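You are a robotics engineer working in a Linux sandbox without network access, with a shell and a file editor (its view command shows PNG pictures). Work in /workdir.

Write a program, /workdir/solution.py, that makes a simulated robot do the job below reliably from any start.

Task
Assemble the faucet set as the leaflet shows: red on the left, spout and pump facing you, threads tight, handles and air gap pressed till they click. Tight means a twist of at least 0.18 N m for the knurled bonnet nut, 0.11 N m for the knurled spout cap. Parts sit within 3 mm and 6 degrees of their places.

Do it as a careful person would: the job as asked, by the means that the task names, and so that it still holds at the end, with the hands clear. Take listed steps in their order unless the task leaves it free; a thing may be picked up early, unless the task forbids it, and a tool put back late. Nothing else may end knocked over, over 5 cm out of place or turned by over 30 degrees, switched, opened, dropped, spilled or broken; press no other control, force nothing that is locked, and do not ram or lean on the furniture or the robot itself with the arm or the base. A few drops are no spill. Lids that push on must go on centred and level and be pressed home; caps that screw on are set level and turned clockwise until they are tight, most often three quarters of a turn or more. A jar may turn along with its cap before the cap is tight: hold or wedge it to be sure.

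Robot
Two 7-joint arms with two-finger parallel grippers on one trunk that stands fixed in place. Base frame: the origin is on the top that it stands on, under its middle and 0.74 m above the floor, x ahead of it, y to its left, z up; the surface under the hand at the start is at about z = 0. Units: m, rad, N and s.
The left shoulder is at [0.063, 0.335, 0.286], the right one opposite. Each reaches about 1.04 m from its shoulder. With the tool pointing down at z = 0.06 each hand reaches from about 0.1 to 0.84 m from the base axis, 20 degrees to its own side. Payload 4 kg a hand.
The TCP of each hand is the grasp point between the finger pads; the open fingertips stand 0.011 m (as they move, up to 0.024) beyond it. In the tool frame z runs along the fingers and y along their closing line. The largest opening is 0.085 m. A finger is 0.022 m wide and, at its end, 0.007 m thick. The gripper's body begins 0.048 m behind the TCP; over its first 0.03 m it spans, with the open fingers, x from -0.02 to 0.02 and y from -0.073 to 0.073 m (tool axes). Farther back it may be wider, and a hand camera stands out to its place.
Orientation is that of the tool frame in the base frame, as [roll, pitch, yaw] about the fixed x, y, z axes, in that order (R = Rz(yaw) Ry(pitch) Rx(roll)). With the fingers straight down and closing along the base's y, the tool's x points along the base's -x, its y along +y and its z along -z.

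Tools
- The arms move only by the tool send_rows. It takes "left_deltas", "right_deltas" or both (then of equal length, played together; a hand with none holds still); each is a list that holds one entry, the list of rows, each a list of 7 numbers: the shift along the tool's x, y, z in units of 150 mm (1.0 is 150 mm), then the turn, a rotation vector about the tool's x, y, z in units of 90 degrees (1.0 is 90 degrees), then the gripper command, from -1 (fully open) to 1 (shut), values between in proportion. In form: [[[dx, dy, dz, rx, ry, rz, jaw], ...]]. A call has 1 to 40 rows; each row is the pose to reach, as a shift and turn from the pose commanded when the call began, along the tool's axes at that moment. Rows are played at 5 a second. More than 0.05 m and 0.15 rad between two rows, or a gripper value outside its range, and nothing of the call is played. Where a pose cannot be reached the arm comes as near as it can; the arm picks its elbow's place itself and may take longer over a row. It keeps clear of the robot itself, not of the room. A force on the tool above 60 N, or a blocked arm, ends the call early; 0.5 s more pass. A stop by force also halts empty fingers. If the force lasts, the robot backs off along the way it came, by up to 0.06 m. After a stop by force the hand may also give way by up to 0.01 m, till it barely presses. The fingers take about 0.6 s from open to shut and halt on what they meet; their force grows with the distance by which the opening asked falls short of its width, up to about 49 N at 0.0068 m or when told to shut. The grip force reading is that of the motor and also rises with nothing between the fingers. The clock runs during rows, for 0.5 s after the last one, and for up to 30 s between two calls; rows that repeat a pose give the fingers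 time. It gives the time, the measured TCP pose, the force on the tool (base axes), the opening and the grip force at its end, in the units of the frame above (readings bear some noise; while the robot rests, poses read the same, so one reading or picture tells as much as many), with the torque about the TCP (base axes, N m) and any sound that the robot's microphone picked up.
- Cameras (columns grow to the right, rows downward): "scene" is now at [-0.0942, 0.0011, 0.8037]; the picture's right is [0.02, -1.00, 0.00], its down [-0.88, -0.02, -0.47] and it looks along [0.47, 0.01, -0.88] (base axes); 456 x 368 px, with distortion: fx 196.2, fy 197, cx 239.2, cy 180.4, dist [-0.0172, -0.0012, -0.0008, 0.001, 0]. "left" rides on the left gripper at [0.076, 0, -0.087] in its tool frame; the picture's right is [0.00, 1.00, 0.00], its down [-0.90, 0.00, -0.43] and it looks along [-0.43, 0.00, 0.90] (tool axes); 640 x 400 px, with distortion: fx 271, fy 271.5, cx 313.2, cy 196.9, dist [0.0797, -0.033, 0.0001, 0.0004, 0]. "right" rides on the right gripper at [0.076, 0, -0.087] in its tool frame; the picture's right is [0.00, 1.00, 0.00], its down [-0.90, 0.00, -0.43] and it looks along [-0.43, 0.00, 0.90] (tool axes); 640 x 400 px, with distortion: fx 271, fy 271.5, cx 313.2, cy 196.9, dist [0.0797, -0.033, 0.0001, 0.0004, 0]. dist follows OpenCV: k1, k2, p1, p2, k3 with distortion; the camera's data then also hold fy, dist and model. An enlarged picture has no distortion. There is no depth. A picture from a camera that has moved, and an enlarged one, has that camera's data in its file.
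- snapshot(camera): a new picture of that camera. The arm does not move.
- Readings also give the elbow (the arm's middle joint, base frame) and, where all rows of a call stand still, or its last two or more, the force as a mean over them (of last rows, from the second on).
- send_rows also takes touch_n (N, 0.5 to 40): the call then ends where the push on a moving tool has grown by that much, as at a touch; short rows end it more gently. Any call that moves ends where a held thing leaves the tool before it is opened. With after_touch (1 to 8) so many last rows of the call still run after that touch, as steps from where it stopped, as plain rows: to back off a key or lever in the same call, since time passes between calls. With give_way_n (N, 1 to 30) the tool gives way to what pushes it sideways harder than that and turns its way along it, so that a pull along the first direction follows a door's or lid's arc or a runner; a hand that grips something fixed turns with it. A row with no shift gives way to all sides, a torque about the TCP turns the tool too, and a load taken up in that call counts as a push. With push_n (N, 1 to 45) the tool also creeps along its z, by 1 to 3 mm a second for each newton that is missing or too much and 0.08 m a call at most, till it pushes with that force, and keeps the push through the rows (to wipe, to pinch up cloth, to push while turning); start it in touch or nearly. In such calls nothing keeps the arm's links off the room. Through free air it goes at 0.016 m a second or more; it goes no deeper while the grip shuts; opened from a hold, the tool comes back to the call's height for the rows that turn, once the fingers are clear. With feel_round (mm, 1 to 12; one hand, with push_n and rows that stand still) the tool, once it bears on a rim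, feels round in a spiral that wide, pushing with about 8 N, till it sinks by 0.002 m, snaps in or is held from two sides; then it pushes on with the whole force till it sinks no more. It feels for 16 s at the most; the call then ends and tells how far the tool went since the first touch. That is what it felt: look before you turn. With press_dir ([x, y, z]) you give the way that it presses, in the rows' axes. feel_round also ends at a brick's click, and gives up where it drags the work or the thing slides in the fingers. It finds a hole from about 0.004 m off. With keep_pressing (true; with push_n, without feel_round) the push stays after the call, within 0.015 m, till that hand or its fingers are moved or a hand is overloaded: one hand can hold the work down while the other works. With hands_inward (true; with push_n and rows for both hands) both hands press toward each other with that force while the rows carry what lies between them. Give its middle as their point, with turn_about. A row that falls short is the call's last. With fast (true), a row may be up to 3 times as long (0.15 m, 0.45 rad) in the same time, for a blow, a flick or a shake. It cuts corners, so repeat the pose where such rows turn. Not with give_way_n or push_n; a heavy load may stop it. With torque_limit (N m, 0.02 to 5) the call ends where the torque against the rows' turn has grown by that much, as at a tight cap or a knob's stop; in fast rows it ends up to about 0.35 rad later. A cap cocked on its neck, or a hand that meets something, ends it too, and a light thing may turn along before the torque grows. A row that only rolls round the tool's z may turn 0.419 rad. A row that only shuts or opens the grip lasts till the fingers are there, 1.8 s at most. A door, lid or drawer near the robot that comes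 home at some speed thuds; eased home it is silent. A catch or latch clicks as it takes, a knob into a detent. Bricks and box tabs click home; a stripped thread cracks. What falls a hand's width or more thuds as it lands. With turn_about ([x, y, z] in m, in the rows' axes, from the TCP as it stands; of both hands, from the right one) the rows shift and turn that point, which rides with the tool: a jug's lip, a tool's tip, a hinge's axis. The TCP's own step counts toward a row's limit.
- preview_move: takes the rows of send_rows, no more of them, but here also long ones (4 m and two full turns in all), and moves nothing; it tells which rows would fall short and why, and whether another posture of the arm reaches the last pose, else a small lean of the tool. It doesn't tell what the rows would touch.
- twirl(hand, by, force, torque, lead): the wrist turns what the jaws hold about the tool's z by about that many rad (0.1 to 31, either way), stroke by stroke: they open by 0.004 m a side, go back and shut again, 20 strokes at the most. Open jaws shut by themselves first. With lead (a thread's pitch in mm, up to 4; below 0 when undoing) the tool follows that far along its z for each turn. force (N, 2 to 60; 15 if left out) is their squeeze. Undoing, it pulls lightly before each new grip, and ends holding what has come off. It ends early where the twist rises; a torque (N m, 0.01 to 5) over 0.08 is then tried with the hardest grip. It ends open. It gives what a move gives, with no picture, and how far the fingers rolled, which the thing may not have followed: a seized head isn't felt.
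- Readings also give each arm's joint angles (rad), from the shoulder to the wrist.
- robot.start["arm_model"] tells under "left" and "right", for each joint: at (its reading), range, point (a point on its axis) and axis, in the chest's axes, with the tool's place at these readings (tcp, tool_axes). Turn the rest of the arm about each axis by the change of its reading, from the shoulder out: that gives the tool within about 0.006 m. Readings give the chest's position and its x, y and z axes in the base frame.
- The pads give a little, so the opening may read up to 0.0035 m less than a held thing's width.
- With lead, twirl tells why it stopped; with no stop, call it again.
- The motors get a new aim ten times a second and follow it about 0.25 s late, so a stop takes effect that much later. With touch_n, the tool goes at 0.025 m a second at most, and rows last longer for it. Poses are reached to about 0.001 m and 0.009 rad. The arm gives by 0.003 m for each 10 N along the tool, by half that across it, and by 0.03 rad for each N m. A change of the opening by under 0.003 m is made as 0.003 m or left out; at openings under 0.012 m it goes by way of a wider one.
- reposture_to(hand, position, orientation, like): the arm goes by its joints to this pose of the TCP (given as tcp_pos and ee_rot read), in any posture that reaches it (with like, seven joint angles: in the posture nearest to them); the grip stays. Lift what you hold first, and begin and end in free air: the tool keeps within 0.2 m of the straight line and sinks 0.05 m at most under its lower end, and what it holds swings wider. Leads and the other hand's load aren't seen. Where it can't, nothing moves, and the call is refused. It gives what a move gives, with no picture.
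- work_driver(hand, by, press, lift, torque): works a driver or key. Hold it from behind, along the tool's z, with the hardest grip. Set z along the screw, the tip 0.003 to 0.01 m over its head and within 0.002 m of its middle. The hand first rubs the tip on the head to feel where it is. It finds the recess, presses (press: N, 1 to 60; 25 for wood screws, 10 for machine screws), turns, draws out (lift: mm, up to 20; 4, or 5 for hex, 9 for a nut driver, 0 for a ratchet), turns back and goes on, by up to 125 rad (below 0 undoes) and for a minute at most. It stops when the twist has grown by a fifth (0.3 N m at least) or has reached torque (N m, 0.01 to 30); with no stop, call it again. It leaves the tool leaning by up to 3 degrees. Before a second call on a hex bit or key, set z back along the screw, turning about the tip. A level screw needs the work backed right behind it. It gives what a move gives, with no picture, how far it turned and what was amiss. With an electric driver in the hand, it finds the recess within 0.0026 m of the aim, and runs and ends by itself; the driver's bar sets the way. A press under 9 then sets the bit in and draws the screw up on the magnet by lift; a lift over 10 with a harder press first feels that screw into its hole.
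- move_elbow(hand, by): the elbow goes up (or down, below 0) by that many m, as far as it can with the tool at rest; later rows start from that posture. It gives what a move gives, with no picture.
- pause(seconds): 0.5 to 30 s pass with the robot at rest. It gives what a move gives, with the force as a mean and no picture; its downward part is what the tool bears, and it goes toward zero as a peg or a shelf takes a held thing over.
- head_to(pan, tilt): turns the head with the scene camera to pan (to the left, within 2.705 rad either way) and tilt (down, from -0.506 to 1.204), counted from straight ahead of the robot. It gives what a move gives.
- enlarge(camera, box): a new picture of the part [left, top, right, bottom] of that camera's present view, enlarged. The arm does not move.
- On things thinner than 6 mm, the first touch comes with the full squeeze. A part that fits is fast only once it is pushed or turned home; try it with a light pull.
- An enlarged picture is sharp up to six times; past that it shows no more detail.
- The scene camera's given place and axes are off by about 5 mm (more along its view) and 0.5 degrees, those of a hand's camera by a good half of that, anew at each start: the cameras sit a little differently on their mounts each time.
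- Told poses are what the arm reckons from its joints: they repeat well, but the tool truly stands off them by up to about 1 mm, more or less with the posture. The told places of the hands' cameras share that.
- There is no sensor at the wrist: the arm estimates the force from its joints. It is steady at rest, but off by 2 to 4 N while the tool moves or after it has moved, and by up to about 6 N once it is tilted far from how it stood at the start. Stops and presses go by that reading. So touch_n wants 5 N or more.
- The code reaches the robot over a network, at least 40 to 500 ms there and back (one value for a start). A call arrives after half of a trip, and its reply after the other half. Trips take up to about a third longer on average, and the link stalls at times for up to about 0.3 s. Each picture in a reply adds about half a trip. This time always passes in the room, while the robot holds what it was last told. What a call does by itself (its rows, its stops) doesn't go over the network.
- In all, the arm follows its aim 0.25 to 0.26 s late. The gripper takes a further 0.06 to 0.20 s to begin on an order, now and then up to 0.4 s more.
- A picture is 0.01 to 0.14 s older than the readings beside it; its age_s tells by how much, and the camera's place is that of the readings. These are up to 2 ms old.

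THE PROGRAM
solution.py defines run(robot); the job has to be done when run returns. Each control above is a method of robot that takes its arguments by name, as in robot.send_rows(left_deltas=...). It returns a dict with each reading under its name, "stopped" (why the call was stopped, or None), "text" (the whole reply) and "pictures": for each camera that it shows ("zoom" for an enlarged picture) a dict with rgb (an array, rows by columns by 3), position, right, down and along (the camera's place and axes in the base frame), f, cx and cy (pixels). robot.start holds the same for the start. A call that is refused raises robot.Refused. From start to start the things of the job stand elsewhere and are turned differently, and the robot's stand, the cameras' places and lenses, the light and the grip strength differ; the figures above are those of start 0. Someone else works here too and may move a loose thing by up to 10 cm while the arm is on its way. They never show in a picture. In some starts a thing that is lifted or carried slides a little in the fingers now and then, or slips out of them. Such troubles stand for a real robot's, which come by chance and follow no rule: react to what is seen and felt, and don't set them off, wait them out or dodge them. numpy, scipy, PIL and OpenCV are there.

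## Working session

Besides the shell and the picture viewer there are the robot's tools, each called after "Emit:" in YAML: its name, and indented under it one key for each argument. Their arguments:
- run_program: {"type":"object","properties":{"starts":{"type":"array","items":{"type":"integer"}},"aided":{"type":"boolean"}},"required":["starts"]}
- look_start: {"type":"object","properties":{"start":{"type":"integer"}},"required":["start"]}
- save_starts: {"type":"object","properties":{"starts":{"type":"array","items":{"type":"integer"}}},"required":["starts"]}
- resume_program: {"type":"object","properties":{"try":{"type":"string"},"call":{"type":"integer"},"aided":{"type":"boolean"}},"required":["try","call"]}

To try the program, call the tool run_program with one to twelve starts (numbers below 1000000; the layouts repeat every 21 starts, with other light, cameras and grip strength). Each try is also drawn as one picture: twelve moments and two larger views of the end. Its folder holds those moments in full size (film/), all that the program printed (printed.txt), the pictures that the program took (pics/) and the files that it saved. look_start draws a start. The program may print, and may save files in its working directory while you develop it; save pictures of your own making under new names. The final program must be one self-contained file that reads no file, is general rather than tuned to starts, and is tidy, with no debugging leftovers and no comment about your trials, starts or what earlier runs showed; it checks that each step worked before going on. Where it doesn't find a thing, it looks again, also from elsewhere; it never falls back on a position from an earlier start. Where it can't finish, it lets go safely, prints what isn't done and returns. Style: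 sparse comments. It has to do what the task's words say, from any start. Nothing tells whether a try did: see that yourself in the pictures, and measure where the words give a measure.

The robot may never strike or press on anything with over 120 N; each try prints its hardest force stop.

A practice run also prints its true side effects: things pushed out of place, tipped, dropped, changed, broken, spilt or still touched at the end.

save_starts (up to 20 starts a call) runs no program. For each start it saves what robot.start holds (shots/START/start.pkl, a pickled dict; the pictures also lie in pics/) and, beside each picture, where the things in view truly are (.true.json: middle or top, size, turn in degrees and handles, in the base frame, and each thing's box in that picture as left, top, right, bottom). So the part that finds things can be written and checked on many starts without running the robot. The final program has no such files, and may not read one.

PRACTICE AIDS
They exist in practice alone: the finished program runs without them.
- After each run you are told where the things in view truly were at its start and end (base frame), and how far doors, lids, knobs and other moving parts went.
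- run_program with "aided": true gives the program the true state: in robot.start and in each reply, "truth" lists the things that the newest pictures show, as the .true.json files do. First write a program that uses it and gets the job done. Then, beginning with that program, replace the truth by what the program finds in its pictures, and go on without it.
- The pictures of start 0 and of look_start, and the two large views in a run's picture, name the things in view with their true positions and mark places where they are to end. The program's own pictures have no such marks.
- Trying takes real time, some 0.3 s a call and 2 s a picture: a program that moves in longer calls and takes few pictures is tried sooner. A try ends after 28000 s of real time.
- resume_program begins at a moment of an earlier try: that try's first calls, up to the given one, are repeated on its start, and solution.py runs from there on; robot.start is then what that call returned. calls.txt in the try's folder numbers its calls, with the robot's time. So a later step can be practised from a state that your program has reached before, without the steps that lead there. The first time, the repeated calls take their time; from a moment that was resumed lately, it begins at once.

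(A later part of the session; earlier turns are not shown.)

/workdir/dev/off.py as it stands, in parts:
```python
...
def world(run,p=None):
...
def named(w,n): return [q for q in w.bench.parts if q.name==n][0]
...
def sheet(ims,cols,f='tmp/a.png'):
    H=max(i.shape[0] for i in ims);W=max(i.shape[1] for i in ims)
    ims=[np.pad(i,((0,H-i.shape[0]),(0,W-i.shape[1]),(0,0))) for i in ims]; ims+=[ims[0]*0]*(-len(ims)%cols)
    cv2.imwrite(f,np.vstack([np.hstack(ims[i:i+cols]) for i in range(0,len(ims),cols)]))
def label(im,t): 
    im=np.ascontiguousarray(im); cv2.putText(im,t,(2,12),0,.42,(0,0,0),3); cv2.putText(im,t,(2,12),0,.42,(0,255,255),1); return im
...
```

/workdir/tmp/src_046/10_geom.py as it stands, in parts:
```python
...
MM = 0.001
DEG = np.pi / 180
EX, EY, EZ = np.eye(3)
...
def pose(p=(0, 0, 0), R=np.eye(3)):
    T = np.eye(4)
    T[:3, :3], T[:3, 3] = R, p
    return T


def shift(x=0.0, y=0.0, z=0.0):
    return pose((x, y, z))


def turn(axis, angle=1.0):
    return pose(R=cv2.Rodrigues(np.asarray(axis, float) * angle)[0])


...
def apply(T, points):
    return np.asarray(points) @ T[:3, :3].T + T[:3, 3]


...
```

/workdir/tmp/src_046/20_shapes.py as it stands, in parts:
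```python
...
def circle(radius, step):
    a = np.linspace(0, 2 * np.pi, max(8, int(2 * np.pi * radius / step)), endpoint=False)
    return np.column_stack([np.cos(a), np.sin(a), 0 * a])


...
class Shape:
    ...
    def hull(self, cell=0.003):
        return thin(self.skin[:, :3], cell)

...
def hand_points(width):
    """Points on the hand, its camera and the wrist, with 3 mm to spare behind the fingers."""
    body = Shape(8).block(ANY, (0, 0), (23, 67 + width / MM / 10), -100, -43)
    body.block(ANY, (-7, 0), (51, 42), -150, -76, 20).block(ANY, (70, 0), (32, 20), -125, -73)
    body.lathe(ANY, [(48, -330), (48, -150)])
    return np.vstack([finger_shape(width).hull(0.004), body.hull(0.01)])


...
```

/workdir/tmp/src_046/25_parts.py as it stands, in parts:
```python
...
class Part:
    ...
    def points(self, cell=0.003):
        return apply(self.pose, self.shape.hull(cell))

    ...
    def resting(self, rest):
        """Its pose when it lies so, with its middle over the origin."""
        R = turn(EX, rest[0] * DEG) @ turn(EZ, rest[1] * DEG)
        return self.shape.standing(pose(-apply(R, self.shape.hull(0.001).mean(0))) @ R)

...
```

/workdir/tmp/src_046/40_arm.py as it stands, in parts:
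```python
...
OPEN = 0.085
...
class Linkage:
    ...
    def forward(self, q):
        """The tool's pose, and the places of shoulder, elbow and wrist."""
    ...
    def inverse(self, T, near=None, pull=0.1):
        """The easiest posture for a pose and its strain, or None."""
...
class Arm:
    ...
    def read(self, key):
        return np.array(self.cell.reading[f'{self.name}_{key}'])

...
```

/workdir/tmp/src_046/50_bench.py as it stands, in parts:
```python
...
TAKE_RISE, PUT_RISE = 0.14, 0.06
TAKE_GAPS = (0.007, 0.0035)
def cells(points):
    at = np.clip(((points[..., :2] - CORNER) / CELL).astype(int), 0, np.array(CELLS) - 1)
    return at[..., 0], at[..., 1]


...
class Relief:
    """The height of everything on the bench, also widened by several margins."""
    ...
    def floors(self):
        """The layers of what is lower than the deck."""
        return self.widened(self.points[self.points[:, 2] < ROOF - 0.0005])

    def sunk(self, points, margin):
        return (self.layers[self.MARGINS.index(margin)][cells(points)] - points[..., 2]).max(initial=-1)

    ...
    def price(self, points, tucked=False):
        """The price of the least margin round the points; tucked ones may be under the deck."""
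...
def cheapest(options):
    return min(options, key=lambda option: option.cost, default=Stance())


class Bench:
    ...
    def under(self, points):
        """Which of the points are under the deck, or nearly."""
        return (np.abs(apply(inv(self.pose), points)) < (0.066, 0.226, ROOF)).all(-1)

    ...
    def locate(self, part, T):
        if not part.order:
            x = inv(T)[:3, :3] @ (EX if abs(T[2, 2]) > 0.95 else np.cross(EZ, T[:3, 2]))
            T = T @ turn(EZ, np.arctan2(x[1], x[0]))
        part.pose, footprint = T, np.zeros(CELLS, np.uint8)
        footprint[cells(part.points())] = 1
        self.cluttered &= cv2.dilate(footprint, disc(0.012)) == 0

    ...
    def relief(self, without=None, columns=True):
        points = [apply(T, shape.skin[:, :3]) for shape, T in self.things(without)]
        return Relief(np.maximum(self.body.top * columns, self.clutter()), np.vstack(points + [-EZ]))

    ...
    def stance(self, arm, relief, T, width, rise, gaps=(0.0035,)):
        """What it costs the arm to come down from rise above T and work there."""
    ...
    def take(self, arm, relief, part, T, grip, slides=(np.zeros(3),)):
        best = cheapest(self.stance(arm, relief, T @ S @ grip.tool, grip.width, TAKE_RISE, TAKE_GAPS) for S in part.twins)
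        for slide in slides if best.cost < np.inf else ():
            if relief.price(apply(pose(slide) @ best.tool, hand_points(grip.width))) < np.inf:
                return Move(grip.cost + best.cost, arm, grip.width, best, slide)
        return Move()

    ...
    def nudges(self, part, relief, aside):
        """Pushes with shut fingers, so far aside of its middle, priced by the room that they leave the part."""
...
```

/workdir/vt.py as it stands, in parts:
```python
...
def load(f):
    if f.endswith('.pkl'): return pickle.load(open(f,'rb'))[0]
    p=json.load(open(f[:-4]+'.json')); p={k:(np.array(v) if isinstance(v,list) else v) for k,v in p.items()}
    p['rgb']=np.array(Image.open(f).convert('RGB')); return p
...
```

View /workdir/tmp/a.png

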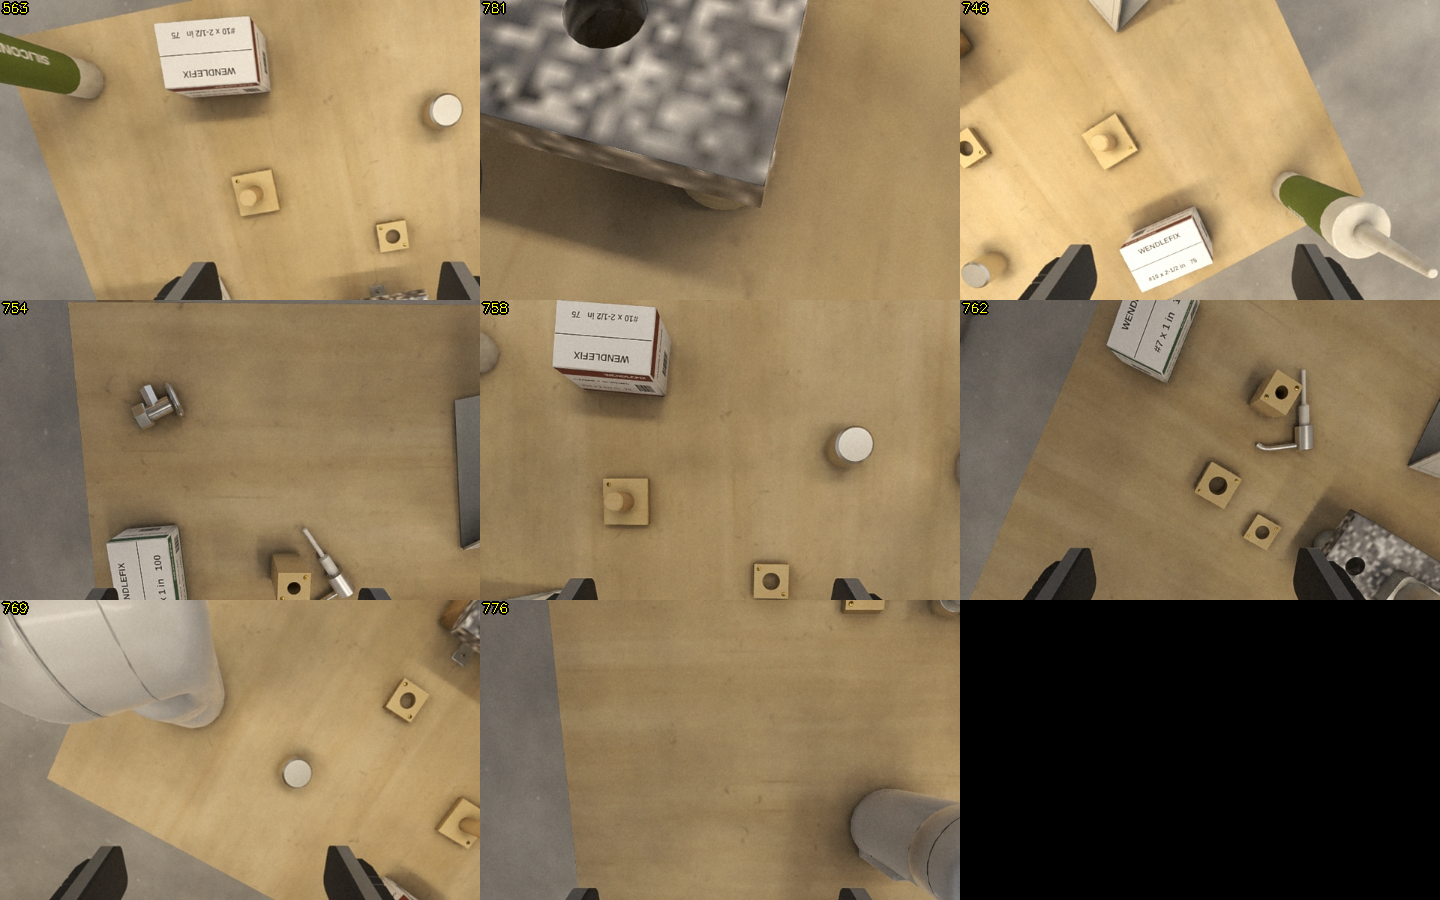

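```bash
cd /workdir; cat > tmp/q8.py <<'EOF'
import os; os.environ['OMP_NUM_THREADS']='1'
exec(open('dev/off.py').read())
from multiprocessing import Pool
RUNS=['045_start%d'%i for i in range(168,180)]+['046_start%d'%i for i in range(180,189)]
NAMES=['hot cartridge','hot bonnet nut','cold bonnet nut','spout cap','hot handle','air gap cap','pump collar','air gap cover']
def case(i):
    rng=np.random.default_rng(i); run=RUNS[i%21]; name=NAMES[i%8]
    for f in sorted(glob.glob('runs/%s/v*_spot.pk'%run)):
        p=pickle.load(open(f,'rb'))
        if p['job']==name: break
    w=world(run,p); b=w.bench; part=named(w,name); relief=b.relief(part); part.handled=True
    for _ in range(200):
        xy=rng.uniform([-.068,-.228],[.068,.228]); rest=part.rests[rng.integers(len(part.rests))]
        T=b.pose@shift(*xy)@turn(EZ,rng.uniform(0,7))@part.resting(rest); P=apply(T,part.shape.hull())
        if P[:,2].max()<.06 and (relief.floors[0][cells(P)]<P[:,2]+.001).all(): break
    b.locate(part,T); return w,part,xy,rest,run
def one(i):
    w,part,xy,rest,run=case(i); b=w.bench; relief=b.relief(part); t=time.time()
    slides=b.slides(part,relief)
    ok=any(b.take(arm,relief,part,part.pose,g,slides).cost<np.inf for g in part.grips for arm in w.arms)
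    push=ok or any(cheapest(b.nudges(part,relief,a*MM)).cost<np.inf for a in (0,))
    return i,run[4:],part.name,rest[0],(xy/MM).round().astype(int).tolist(),len(slides),ok,push,round(time.time()-t,1)
if __name__=='__main__':
    with Pool(2) as P: res=P.map(one,range(int(sys.argv[1])),4)
    pickle.dump(res,open('tmp/under.pk','wb'))
    for lo,hi in ((-70,-55),(-55,-40),(-40,-20),(-20,20),(20,40),(40,55),(55,70)):
        r=[x for x in res if lo<=x[4][0]<hi]; print(lo,hi,len(r),'take',sum(x[6] for x in r),'or push',sum(x[7] for x in r))
    for x in sorted(res,key=lambda x:x[4][0]):
        if not x[7] and abs(x[4][0])>30: print(*x)
EOF
time timeout 570 python3 tmp/q8.py 168
```

```text
-70 -55 14 take 8 or push 8
-55 -40 11 take 2 or push 2
-40 -20 23 take 5 or push 5
-20 20 44 take 7 or push 7
20 40 32 take 5 or push 5
40 55 23 take 3 or push 3
55 70 21 take 8 or push 8
126 start168 pump collar 90 [-67, 201] 8 False False 2.9
85 start169 air gap cap 180 [-62, -13] 0 False False 2.0
5 start173 air gap cap 180 [-61, -53] 6 False False 1.8
29 start176 air gap cap 0 [-61, 3] 0 False False 2.2
112 start175 hot cartridge 105 [-58, -2] 0 False False 1.7
3 start171 spout cap 0 [-56, -120] 10 False False 2.2
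53 start179 air gap cap 0 [-54, 76] 9 False False 1.8
92 start176 hot handle 90 [-53, 32] 0 False False 2.3
167 start188 air gap cover 90 [-52, 68] 5 False False 1.8
11 start179 spout cap 180 [-51, 0] 3 False False 2.6
86 start170 pump collar 69 [-50, -44] 7 False False 2.0
58 start184 cold bonnet nut 90 [-49, 12] 10 False False 2.2
8 start176 hot cartridge 105 [-48, -59] 9 False False 4.8
32 start179 hot cartridge 82 [-46, 33] 9 False False 2.4
102 start186 pump collar 0 [-46, 39] 7 False False 1.8
68 start173 hot handle 90 [-40, 4] 3 False False 2.5
54 start180 pump collar 90 [-38, 8] 4 False False 3.6
152 start173 hot cartridge 105 [-38, -109] 5 False False 3.6
30 start177 pump collar 180 [-36, -32] 7 False False 3.3
50 start176 cold bonnet nut 180 [-36, 67] 10 False False 3.6
71 start176 air gap cover 180 [-34, 13] 5 False False 4.8
142 start184 pump collar 180 [-33, -69] 8 False False 3.2
157 start178 air gap cap 180 [-32, 165] 11 False False 3.4
0 start168 hot cartridge 82 [31, 20] 9 False False 3.6
56 start182 hot cartridge 105 [31, -220] 6 False False 2.1
80 start185 hot cartridge 105 [32, -220] 6 False False 2.2
70 start175 pump collar 180 [33, -19] 8 False False 3.7
103 start187 air gap cover 180 [33, -28] 8 False False 3.2
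108 start171 hot handle 90 [34, 64] 9 False False 4.2
130 start172 cold bonnet nut 0 [34, -20] 10 False False 3.1
42 start168 cold bonnet nut 180 [37, -28] 10 False False 3.4
46 start172 pump collar 180 [37, 5] 9 False False 3.7
147 start168 spout cap 180 [37, -99] 11 False False 3.2
21 start168 air gap cap 180 [38, 48] 9 False False 3.3
77 start182 air gap cap 90 [39, 23] 8 False False 3.3
104 start188 hot cartridge 82 [41, 27] 10 False False 3.2
146 start188 cold bonnet nut 90 [41, -55] 10 False False 3.3
159 start180 air gap cover 0 [42, 35] 9 False False 1.9
163 start184 spout cap 0 [42, -216] 6 False False 2.6
26 start173 cold bonnet nut 0 [43, 22] 10 False False 4.1
122 start185 cold bonnet nut 180 [44, 2] 10 False False 1.8
144 start186 hot cartridge 82 [44, -2] 5 False False 1.9
14 start182 pump collar 0 [45, -63] 9 False False 2.1
55 start181 air gap cover 0 [45, 169] 12 False False 2.0
10 start178 cold bonnet nut 180 [46, -34] 10 False False 3.0
132 start174 hot handle 90 [46, 50] 7 False False 2.3
41 start188 hot bonnet nut 0 [47, -68] 10 False False 2.2
120 start183 hot cartridge 82 [48, -202] 9 False False 2.2
125 start188 air gap cap 0 [48, -3] 9 False False 2.0
90 start174 cold bonnet nut 0 [49, -38] 10 False False 2.0
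137 start179 hot bonnet nut 90 [49, -103] 11 False False 1.9
138 start180 cold bonnet nut 180 [49, 42] 10 False False 1.9
9 start177 hot bonnet nut 0 [50, -97] 9 False False 1.9
13 start181 air gap cap 0 [50, 162] 12 False False 2.1
155 start176 spout cap 180 [50, -68] 9 False False 1.8
110 start173 pump collar 0 [59, 6] 7 False False 2.0
153 start174 hot bonnet nut 90 [59, 20] 7 False False 1.8
98 start182 cold bonnet nut 180 [60, 160] 5 False False 2.0
166 start187 pump collar 90 [60, 79] 7 False False 1.9
75 start180 spout cap 0 [61, 167] 6 False False 2.0
47 start173 air gap cover 180 [63, -82] 7 False False 2.0
64 start169 hot cartridge 105 [63, 27] 6 False False 2.2
88 start172 hot cartridge 105 [63, -85] 8 False False 2.0
96 start180 hot cartridge 82 [63, 187] 4 False False 1.6
18 start186 cold bonnet nut 0 [64, 29] 7 False False 2.0
111 start174 air gap cover 180 [64, -115] 8 False False 1.9
134 start176 pump collar 180 [64, 2] 7 False False 2.2
82 start187 cold bonnet nut 90 [68, 162] 7 False False 2.0
real	3m47.130s
user	7m14.234s
sys	0m9.531s
```

```bash
cd /workdir; cat > tmp/q9.py <<'EOF'
__name__='x'
exec(open('tmp/q8.py').read())
import collections
ims=[]
for i in map(int,sys.argv[1:]):
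    w,part,xy,rest,run=case(i); b=w.bench; relief=b.relief(part); print('==',i,run,part.name,rest,(xy/MM).round())
    bare=Relief(b.body.top,relief.points)
    C=collections.Counter()
    for g in part.grips:
        for S in part.twins:
            T=part.pose@S@g.tool
            if T[2,2]>.05: continue
            entry,tucked=b.entry(T,min(g.width+.014,OPEN)); hand=hand_points(g.width+.007); key=(round(g.width/MM),round(np.arccos(-T[2,2])/DEG/15)*15)
            if max(bare.price(apply(X,hand),tucked) for X in (T,(T+entry)/2,entry))==np.inf: continue
            if max(relief.price(apply(X,hand),tucked) for X in (T,(T+entry)/2,entry))==np.inf: C[key+('clutter',)]+=1; continue
            for a in w.arms:
                q=a.links.inverse(T)[0]
                if q is None: why='ik'
                elif relief.sunk(np.linspace(*a.links.forward(q)[1][1:], 8)[:, None] + circle(1, 1) * 0.035 - EZ * 0.05,.024)>0: why='forearm'
                elif b.stance(a,relief,T,g.width,TAKE_RISE,TAKE_GAPS).cost==np.inf: why='hover'
                else: why='ok'
                C[key+(why,)]+=1
    print(dict(C))
    top=np.clip(relief.top/.3*255,0,255).astype(np.uint8); im=cv2.applyColorMap(top,cv2.COLORMAP_JET); im[cells(part.points())]=255
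    ims.append(label(im[50:550,150:850][::-1,::-1].copy(),str(i)))
sheet(ims,2)
EOF
python3 tmp/q9.py 18 82 134 111 88 64 126 5
```

```text
Traceback (most recent call last):
  File "/workdir/tmp/q9.py", line 2, in <module>
    exec(open('tmp/q8.py').read())
    ~~~~^^^^^^^^^^^^^^^^^^^^^^^^^^
  File "<string>", line 2, in <module>
  File "<string>", line 3, in <module>
  File "/workdir/src/25_parts.py", line 34, in <module>
    @dataclasses.dataclass(eq=False)
     ~~~~~~~~~~~~~~~~~~~~~^^^^^^^^^^
AttributeError: 'NoneType' object has no attribute '__dict__'. Did you mean: '__dir__'?
```

View /workdir/tmp/a.png

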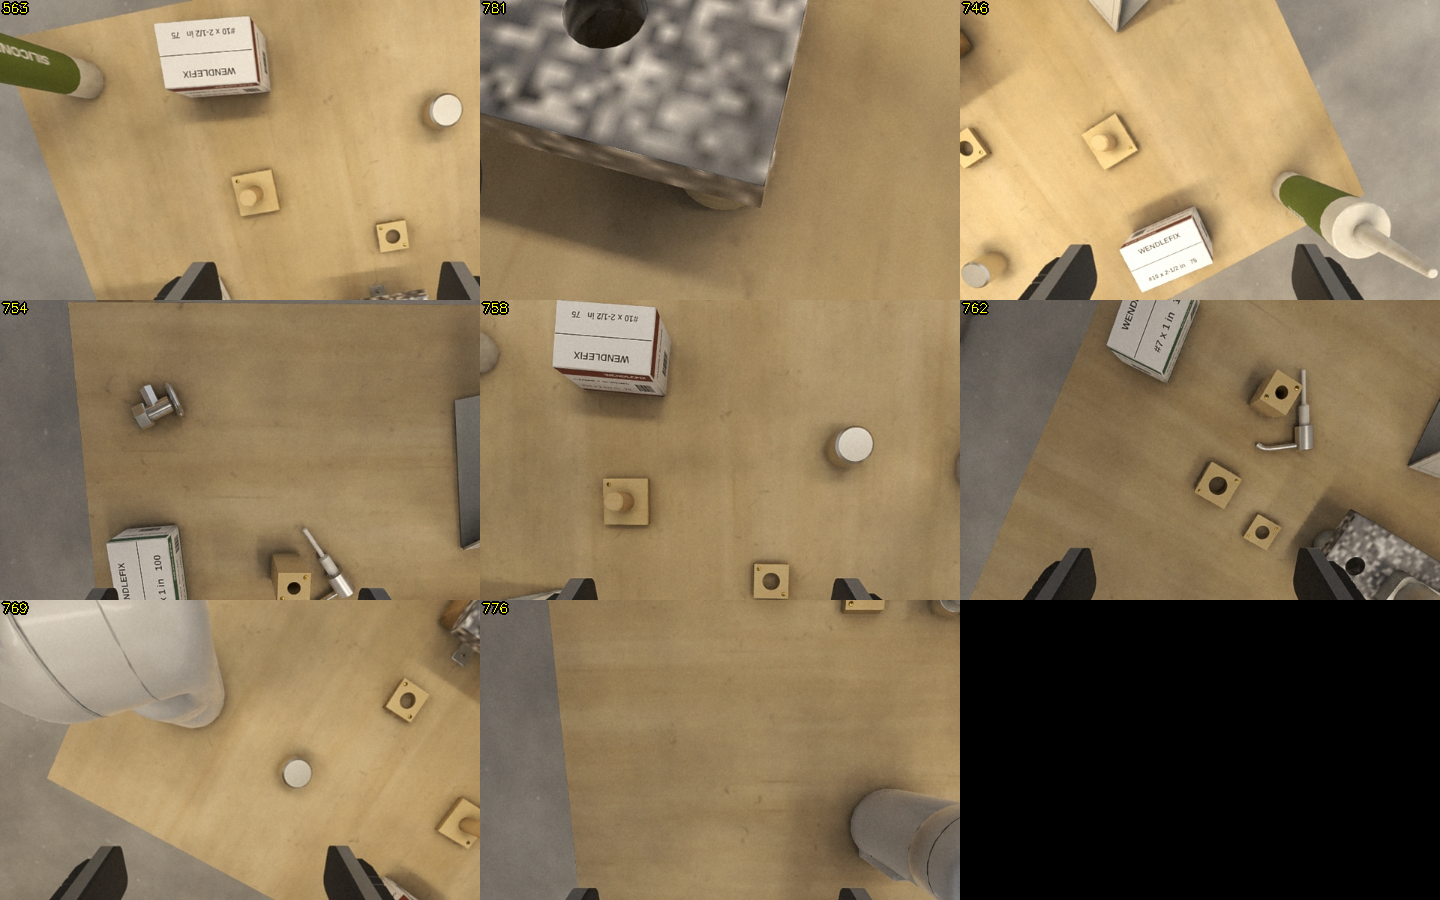

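```bash
cd /workdir && cat build.sh && wc -l src/*.py && diff -rq src tmp/src_046 && echo same
```

```text
#!/bin/bash
cd /workdir; cat src/*.py "$@" > solution.py; python3 -m py_compile solution.py
   103 src/10_geom.py
   238 src/20_shapes.py
   175 src/25_parts.py
   355 src/30_vision.py
   196 src/40_arm.py
   362 src/50_bench.py
   372 src/60_worker.py
   424 src/70_fitter.py
  2225 total
same
```

```bash
cd /workdir; cat tmp/q8.py; cat tmp/q9.py
```

```text
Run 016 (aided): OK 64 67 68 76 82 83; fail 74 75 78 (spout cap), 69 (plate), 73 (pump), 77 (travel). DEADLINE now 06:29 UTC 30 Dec
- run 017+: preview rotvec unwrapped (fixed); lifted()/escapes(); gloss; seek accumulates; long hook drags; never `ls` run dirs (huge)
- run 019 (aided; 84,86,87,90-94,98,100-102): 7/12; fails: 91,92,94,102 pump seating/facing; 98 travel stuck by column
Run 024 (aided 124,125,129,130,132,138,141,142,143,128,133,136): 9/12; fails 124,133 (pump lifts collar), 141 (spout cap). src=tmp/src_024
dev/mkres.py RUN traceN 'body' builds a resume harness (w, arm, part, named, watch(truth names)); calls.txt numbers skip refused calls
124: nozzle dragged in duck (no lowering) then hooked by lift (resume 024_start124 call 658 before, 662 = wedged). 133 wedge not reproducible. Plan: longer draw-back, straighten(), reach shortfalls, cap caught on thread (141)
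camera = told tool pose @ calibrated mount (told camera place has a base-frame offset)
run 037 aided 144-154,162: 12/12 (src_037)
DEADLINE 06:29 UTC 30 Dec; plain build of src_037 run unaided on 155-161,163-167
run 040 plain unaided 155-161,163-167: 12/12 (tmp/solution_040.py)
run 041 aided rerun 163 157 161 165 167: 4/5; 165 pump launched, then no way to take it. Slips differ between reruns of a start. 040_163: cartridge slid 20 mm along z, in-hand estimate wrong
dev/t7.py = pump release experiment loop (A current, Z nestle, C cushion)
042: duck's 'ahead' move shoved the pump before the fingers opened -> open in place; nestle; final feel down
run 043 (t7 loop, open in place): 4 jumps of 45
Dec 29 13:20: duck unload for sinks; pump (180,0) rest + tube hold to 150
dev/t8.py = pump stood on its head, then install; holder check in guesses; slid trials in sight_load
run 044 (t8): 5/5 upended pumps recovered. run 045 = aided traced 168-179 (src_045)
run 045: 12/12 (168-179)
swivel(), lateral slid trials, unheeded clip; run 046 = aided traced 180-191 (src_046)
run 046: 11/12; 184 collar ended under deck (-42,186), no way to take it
import os; os.environ['OMP_NUM_THREADS']='1'
exec(open('dev/off.py').read())
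from multiprocessing import Pool
RUNS=['045_start%d'%i for i in range(168,180)]+['046_start%d'%i for i in range(180,189)]
NAMES=['hot cartridge','hot bonnet nut','cold bonnet nut','spout cap','hot handle','air gap cap','pump collar','air gap cover']
def case(i):
    rng=np.random.default_rng(i); run=RUNS[i%21]; name=NAMES[i%8]
    for f in sorted(glob.glob('runs/%s/v*_spot.pk'%run)):
        p=pickle.load(open(f,'rb'))
        if p['job']==name: break
    w=world(run,p); b=w.bench; part=named(w,name); relief=b.relief(part); part.handled=True
    for _ in range(200):
        xy=rng.uniform([-.068,-.228],[.068,.228]); rest=part.rests[rng.integers(len(part.rests))]
        T=b.pose@shift(*xy)@turn(EZ,rng.uniform(0,7))@part.resting(rest); P=apply(T,part.shape.hull())
        if P[:,2].max()<.06 and (relief.floors[0][cells(P)]<P[:,2]+.001).all(): break
    b.locate(part,T); return w,part,xy,rest,run
def one(i):
    w,part,xy,rest,run=case(i); b=w.bench; relief=b.relief(part); t=time.time()
    slides=b.slides(part,relief)
    ok=any(b.take(arm,relief,part,part.pose,g,slides).cost<np.inf for g in part.grips for arm in w.arms)
    push=ok or any(cheapest(b.nudges(part,relief,a*MM)).cost<np.inf for a in (0,))
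    return i,run[4:],part.name,rest[0],(xy/MM).round().astype(int).tolist(),len(slides),ok,push,round(time.time()-t,1)
if __name__=='__main__':
    with Pool(2) as P: res=P.map(one,range(int(sys.argv[1])),4)
    pickle.dump(res,open('tmp/under.pk','wb'))
    for lo,hi in ((-70,-55),(-55,-40),(-40,-20),(-20,20),(20,40),(40,55),(55,70)):
        r=[x for x in res if lo<=x[4][0]<hi]; print(lo,hi,len(r),'take',sum(x[6] for x in r),'or push',sum(x[7] for x in r))
    for x in sorted(res,key=lambda x:x[4][0]):
        if not x[7] and abs(x[4][0])>30: print(*x)
__name__='x'
exec(open('tmp/q8.py').read())
import collections
ims=[]
for i in map(int,sys.argv[1:]):
    w,part,xy,rest,run=case(i); b=w.bench; relief=b.relief(part); print('==',i,run,part.name,rest,(xy/MM).round())
    bare=Relief(b.body.top,relief.points)
    C=collections.Counter()
    for g in part.grips:
        for S in part.twins:
            T=part.pose@S@g.tool
            if T[2,2]>.05: continue
            entry,tucked=b.entry(T,min(g.width+.014,OPEN)); hand=hand_points(g.width+.007); key=(round(g.width/MM),round(np.arccos(-T[2,2])/DEG/15)*15)
            if max(bare.price(apply(X,hand),tucked) for X in (T,(T+entry)/2,entry))==np.inf: continue
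            if max(relief.price(apply(X,hand),tucked) for X in (T,(T+entry)/2,entry))==np.inf: C[key+('clutter',)]+=1; continue
            for a in w.arms:
                q=a.links.inverse(T)[0]
                if q is None: why='ik'
                elif relief.sunk(np.linspace(*a.links.forward(q)[1][1:], 8)[:, None] + circle(1, 1) * 0.035 - EZ * 0.05,.024)>0: why='forearm'
                elif b.stance(a,relief,T,g.width,TAKE_RISE,TAKE_GAPS).cost==np.inf: why='hover'
                else: why='ok'
                C[key+(why,)]+=1
    print(dict(C))
    top=np.clip(relief.top/.3*255,0,255).astype(np.uint8); im=cv2.applyColorMap(top,cv2.COLORMAP_JET); im[cells(part.points())]=255
    ims.append(label(im[50:550,150:850][::-1,::-1].copy(),str(i)))
sheet(ims,2)
```

```bash
cd /workdir && cat src/10_geom.py src/25_parts.py
```

```text
"""Assembles the kitchen faucet set in the order of its leaflet."""
import contextlib
import dataclasses
import functools
import itertools
import re

import cv2
import numpy as np
from scipy import ndimage
from scipy.optimize import least_squares
from scipy.spatial import cKDTree
from scipy.spatial.transform import Rotation

MM = 0.001
DEG = np.pi / 180
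EX, EY, EZ = np.eye(3)


class Trouble(Exception):
    """A step did not work out and may be tried again."""


class Lost(Trouble):
    """The part is no longer in the fingers."""


# ---------------------------------------------------------------- poses

def unit(v):
    return v / np.maximum(np.linalg.norm(v, axis=-1, keepdims=True), 1e-12)


def wrap(a, period=2 * np.pi):
    return (a + period / 2) % period - period / 2


def pose(p=(0, 0, 0), R=np.eye(3)):
    T = np.eye(4)
    T[:3, :3], T[:3, 3] = R, p
    return T


def shift(x=0.0, y=0.0, z=0.0):
    return pose((x, y, z))


def turn(axis, angle=1.0):
    return pose(R=cv2.Rodrigues(np.asarray(axis, float) * angle)[0])


def inv(T):
    return pose(-T[:3, 3] @ T[:3, :3], T[:3, :3].T)


def apply(T, points):
    return np.asarray(points) @ T[:3, :3].T + T[:3, 3]


def rotvec(T):
    return Rotation.from_matrix(T[:3, :3]).as_rotvec()


def about(point, T):
    return pose(point) @ T @ pose(-np.asarray(point))


def gap(A, B):
    D = inv(A) @ B
    return np.linalg.norm(D[:3, 3]), np.linalg.norm(rotvec(D))


def near(A, B, far, angle):
    return np.less(gap(A, B), (far, angle)).all()


def blend(A, B, t):
    D = inv(A) @ B
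    return A @ pose(D[:3, 3] * t) @ turn(rotvec(D), t)


def yaw_of(T):
    return np.arctan2(T[1, 0], T[0, 0])


def lean_of(T):
    return np.arccos(np.clip(T[2, 2], -1, 1))


def at_height(T, z):
    return shift(z=z - T[2, 3]) @ T


def box_around(points, half):
    corners = np.array(list(itertools.product((-1, 1), repeat=3))) * half
    return (np.reshape(points, (-1, 1, 3)) + corners).reshape(-1, 3)


def downward(yaw=0.0, tilt=0.0):
    """Fingers down, the camera toward yaw; tilt leans the wrist to the camera's side."""
    return turn(EZ, yaw) @ turn(EY, tilt) @ turn(EX, np.pi)


# ---------------------------------------------------------------- parts

@dataclasses.dataclass
class Hold:
    """Where the pads may take a part: they close along the frame's y, with their tips between z = 0 and height."""
    frame: np.ndarray
    width: float
    height: float
    most_tilt: float = 180
    cost: float = 0.0
    seats: bool = True
    depth: float = 0.0          # if set, how far the corners of slanting pads reach past the frame's z

    def grips(self):
        for tilt in np.arange(-self.most_tilt, self.most_tilt + 1, 15) * DEG:
            side, down = abs(np.sin(tilt)), abs(np.cos(tilt))
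            beyond = 4 * side if down > 0.4 else min(8.0, self.width / 2 - 1)
            beyond = (self.depth - 11 * down) / side if self.depth and side > 0.6 else beyond
            z = 11 * side + beyond * down if down > 0.4 or self.height >= 22 else self.height / 2
            z = z if np.cos(tilt) > -0.1 else self.height - z
            for flip in (0, np.pi):
                tool = shift(z=z * MM) @ downward(flip, tilt) @ shift(z=beyond * MM - tip_reach(self.width * MM))
                yield Grip(self.frame @ tool, self.width * MM, self.cost + 1.5 * tilt ** 2, self.seats)


@dataclasses.dataclass
class Grip:
    tool: np.ndarray
    width: float
    cost: float
    seats: bool


@dataclasses.dataclass(eq=False)
class Part:
    name: str
    shape: Shape
    place: tuple                # y and z of its foot on the deck
    entry: float                # how far above its place it begins to go on
    holds: list
    rests: list                 # the tips and spins with which it can lie
    usual: int = 1              # how many of those are to be expected unless it has fallen
    order: int = 0              # of its symmetry; 0 if it is round
    facing: float = 0.0
    torque: float = 0.0
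    clicks: bool = False
    sinks: float = 0.0          # from how far above its place it slides home by itself
    nestle: float = 0.0         # how far the open fingers move up along it, to close right under what juts out
    stands_off: float = 0.0     # how far above its place it stays until it is turned or pressed home
    holder: np.ndarray = None   # its pose, but for a turn, in its holder beside the deck
    hooks: tuple = ()           # holes that a fingertip can drag it by
    socket: 'Part' = None       # a loose part that it stands in
    pose: np.ndarray = None
    fitted: bool = False
    handled: bool = False       # it may no longer lie as it was put out
    last: np.ndarray = None     # where it was before it went missing
    refuted: tuple = ()         # places where it was wrongly thought to be
    pushes: tuple = ()          # where it lay when it was pushed, and which way

    def lose(self, refute=False):
        if self.pose is not None:
            self.refuted += (self.pose[:3, 3],) * refute
            self.pose, self.last, self.handled = None, self.middle, True

    def points(self, cell=0.003):
        return apply(self.pose, self.shape.hull(cell))

    @property
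    def middle(self):
        return self.points().mean(0)

    @property
    def plain(self):
        """Whether it is round and all chrome, and so easily taken for another such part."""
        return not self.order and (self.shape.skin[:, 9] == CHROME).all()

    @property
    def twins(self):
        count = self.order or 24
        return [turn(EZ, 2 * np.pi * i / count) for i in range(count)]

    def resting(self, rest):
        """Its pose when it lies so, with its middle over the origin."""
        R = turn(EX, rest[0] * DEG) @ turn(EZ, rest[1] * DEG)
        return self.shape.standing(pose(-apply(R, self.shape.hull(0.001).mean(0))) @ R)

    def settled(self, T, height):
        """The rest that the part comes to from T."""
        ups = [(turn(EX, tip * DEG) @ turn(EZ, spin * DEG) @ S)[2, :3] for tip, spin in self.rests for S in self.twins]
        up = T[:3, :3] @ max(ups, key=lambda up: up @ T[2, :3])
        tip = turn(unit(np.cross(up, EZ)), np.arccos(min(up[2], 1)))
        return self.shape.standing(about(apply(T, self.shape.hull().mean(0)), tip) @ T, height)

    def yaws(self, T):
        """The turns about the vertical that make the part at T look different."""
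        level = abs(T[2, 2]) > 0.98
        if level and not self.order:
            return [0.0]
        span = 2 * np.pi / (self.order if level else 1)
        radius = np.linalg.norm(apply(T, self.shape.hull())[:, :2].std(0))
        return np.linspace(0, span, int(span * radius / 0.003) + 1, endpoint=False)

    def grips(self):
        found = [grip for hold in self.holds for grip in hold.grips()]
        return [grip for grip in found if (self.order or grip.tool[1, 1] < 0.5) and self.clears(grip)]

    def clears(self, grip):
        """Whether the hand touches the part with its pads alone."""
        x, y, z = apply(inv(grip.tool), self.shape.hull(0.0015)).T / MM
        out = np.abs(y) - grip.width / 2 / MM
        fingers = [(np.abs(x) < half + 1) & (out > 1) & (out < thick + 5) & (z > low) & (z < high + 1.5)
                   for half, thick, low, high in finger_blocks(grip.width)]
        return not np.any(fingers) and z[np.abs(x) < 26].min() > -42 and z.min() > -70


def hold(z, width, height, x=0.0, yaw=0.0, **options):
    return Hold(shift(x * MM, 0, z * MM) @ turn(EZ, yaw * DEG), width, height, **options)


def sideways(frame, width):
    """Holds on a tube along the frame's x, for a part that lies on its side."""
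    return [Hold(frame @ turn(EX, a) @ shift(z=-0.004), width, 8, 30, 1, False) for a in (np.pi / 2, -np.pi / 2)]


def endwise(length):
    """A hold on both ends of a part that lies on its side."""
    return Hold(shift(z=length / 2 * MM) @ turn(EX, np.pi / 2) @ shift(z=-0.004), length, 0, 0, 2, False)


def catalogue():
    """The parts in the leaflet's order."""
    tumbles = [(0, 0), (180, 0), (90, 0)]
    sides = [('hot', RED, 100), ('cold', BLUE, -100)]
    nut = nut_shape()
    parts = [Part(f'{name} cartridge', cartridge_shape(colour), (y, 93.7), 25.3,
                  [hold(31.5, 14, 10, most_tilt=30), hold(45, 9, 19, most_tilt=90, cost=0.5),
                   hold(0, 20, 22, most_tilt=135, seats=False), endwise(63.6)],
                  [(0, 0), (82, 0), (105, 0)]) for name, colour, y in sides]
    parts.append(Part('deck plate', plate_shape(), (0, 84), 95,
                      [hold(3, 56, 17, x, most_tilt=30, cost=c) for x, c in ((42, 0), (62, 0.6))]
                      + [hold(3, 56, 14, x, cost=c, seats=False) for x, c in ((0, 0), (50, 0.5), (100, 2))],
                      [(0, 0)], order=2, facing=np.pi / 2, sinks=12, hooks=[(-0.1, 0, 0), (0.1, 0, 0)]))
    parts += [Part(f'{name} bonnet nut', nut, (y, 111), 46.3, [hold(3, 40.5, 12), endwise(18)], tumbles,
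                   torque=0.27, stands_off=4.5) for name, _, y in sides]
    parts.append(Part('spout', spout_shape(), (0, 104), 75,
                      [hold(49, 38, 22, yaw=90, most_tilt=60), hold(29, 18, 20, 55, most_tilt=30, cost=5),
                       *sideways(shift(0.055, 0, 0.0424) @ turn(EY, -0.33), 18)],
                      [(90, -3), (-90, 3), (-16, 90)], usual=0, order=1, facing=np.pi,
                      holder=shift(0.155, -0.385, 0.012) @ turn(EY, 3 * DEG)))
    parts.append(Part('spout cap', spout_cap_shape(), (0, 169), 10, [hold(2, 36.5, 14), endwise(24)], tumbles,
                      torque=0.18, stands_off=5))
    parts += [Part(f'{name} handle', handle_shape(colour), (y, 105), 52.3,
                   [hold(8, 49, 18, yaw=45), hold(49, 58, 18, most_tilt=45, cost=1.5), endwise(67.6),
                    *[hold(2, 49, 24, yaw=yaw, cost=2, seats=False) for yaw in (0, 22, 45, 68)],
                    *[Hold(pointing((17, 0, 58.5), EX) @ turn(EZ, yaw * DEG), 10.5, 12, 60, 4, False)
                      for yaw in (0, 45, 90, 135)]],
                   [(0, 0), (180, 0), (90, 45)], order=4, clicks=True, stands_off=3) for name, colour, y in sides]
    parts.append(Part('air gap cap', gap_cap_shape(), (-178, 106), 13, [hold(3, 35, 12), endwise(17.8)], tumbles,
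                      clicks=True, stands_off=3))
    collar = Part('pump collar', collar_shape(), (178, 66), 18,
                  [hold(21, 40, 12), hold(2, 25, 12, cost=1, seats=False), endwise(36)], tumbles + [(69, 0)], sinks=6)
    parts.append(collar)
    parts.append(Part('air gap cover', cover_shape(), (-178, 88), 36, [hold(20, 43, 23), endwise(46)], tumbles,
                      clicks=True, stands_off=3))
    # Only the highest of these holds sets the pump down without a drop.
    crosswise = [hold(z, width, 22, yaw=90 + spin, most_tilt=tilt, cost=cost, seats=not cost, depth=5 * (not cost))
                 for z, width, tilt, cost in ((73, 26, 90, 0), (68, 26, 90, 0.3), (50, 14, 150, 1)) for spin in (-7.5, 7.5)]
    parts.append(Part('soap pump', pump_shape(), (178, 27), 75,
                      [*[hold(84, 26, 24, yaw=yaw, most_tilt=30, cost=abs(yaw) / 100) for yaw in (0, 30, -30)],
                       hold(95, 7, 9, 38, most_tilt=30, cost=5), *crosswise, *sideways(shift(0.032, 0, 0.101), 7)],
                      [(90, -7.5), (-90, 7.5), (180, 0)], usual=2, order=1, facing=np.pi, sinks=7, nestle=2.5,
                      holder=shift(0.135, 0.385, 0.003), socket=collar))
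    return parts
```

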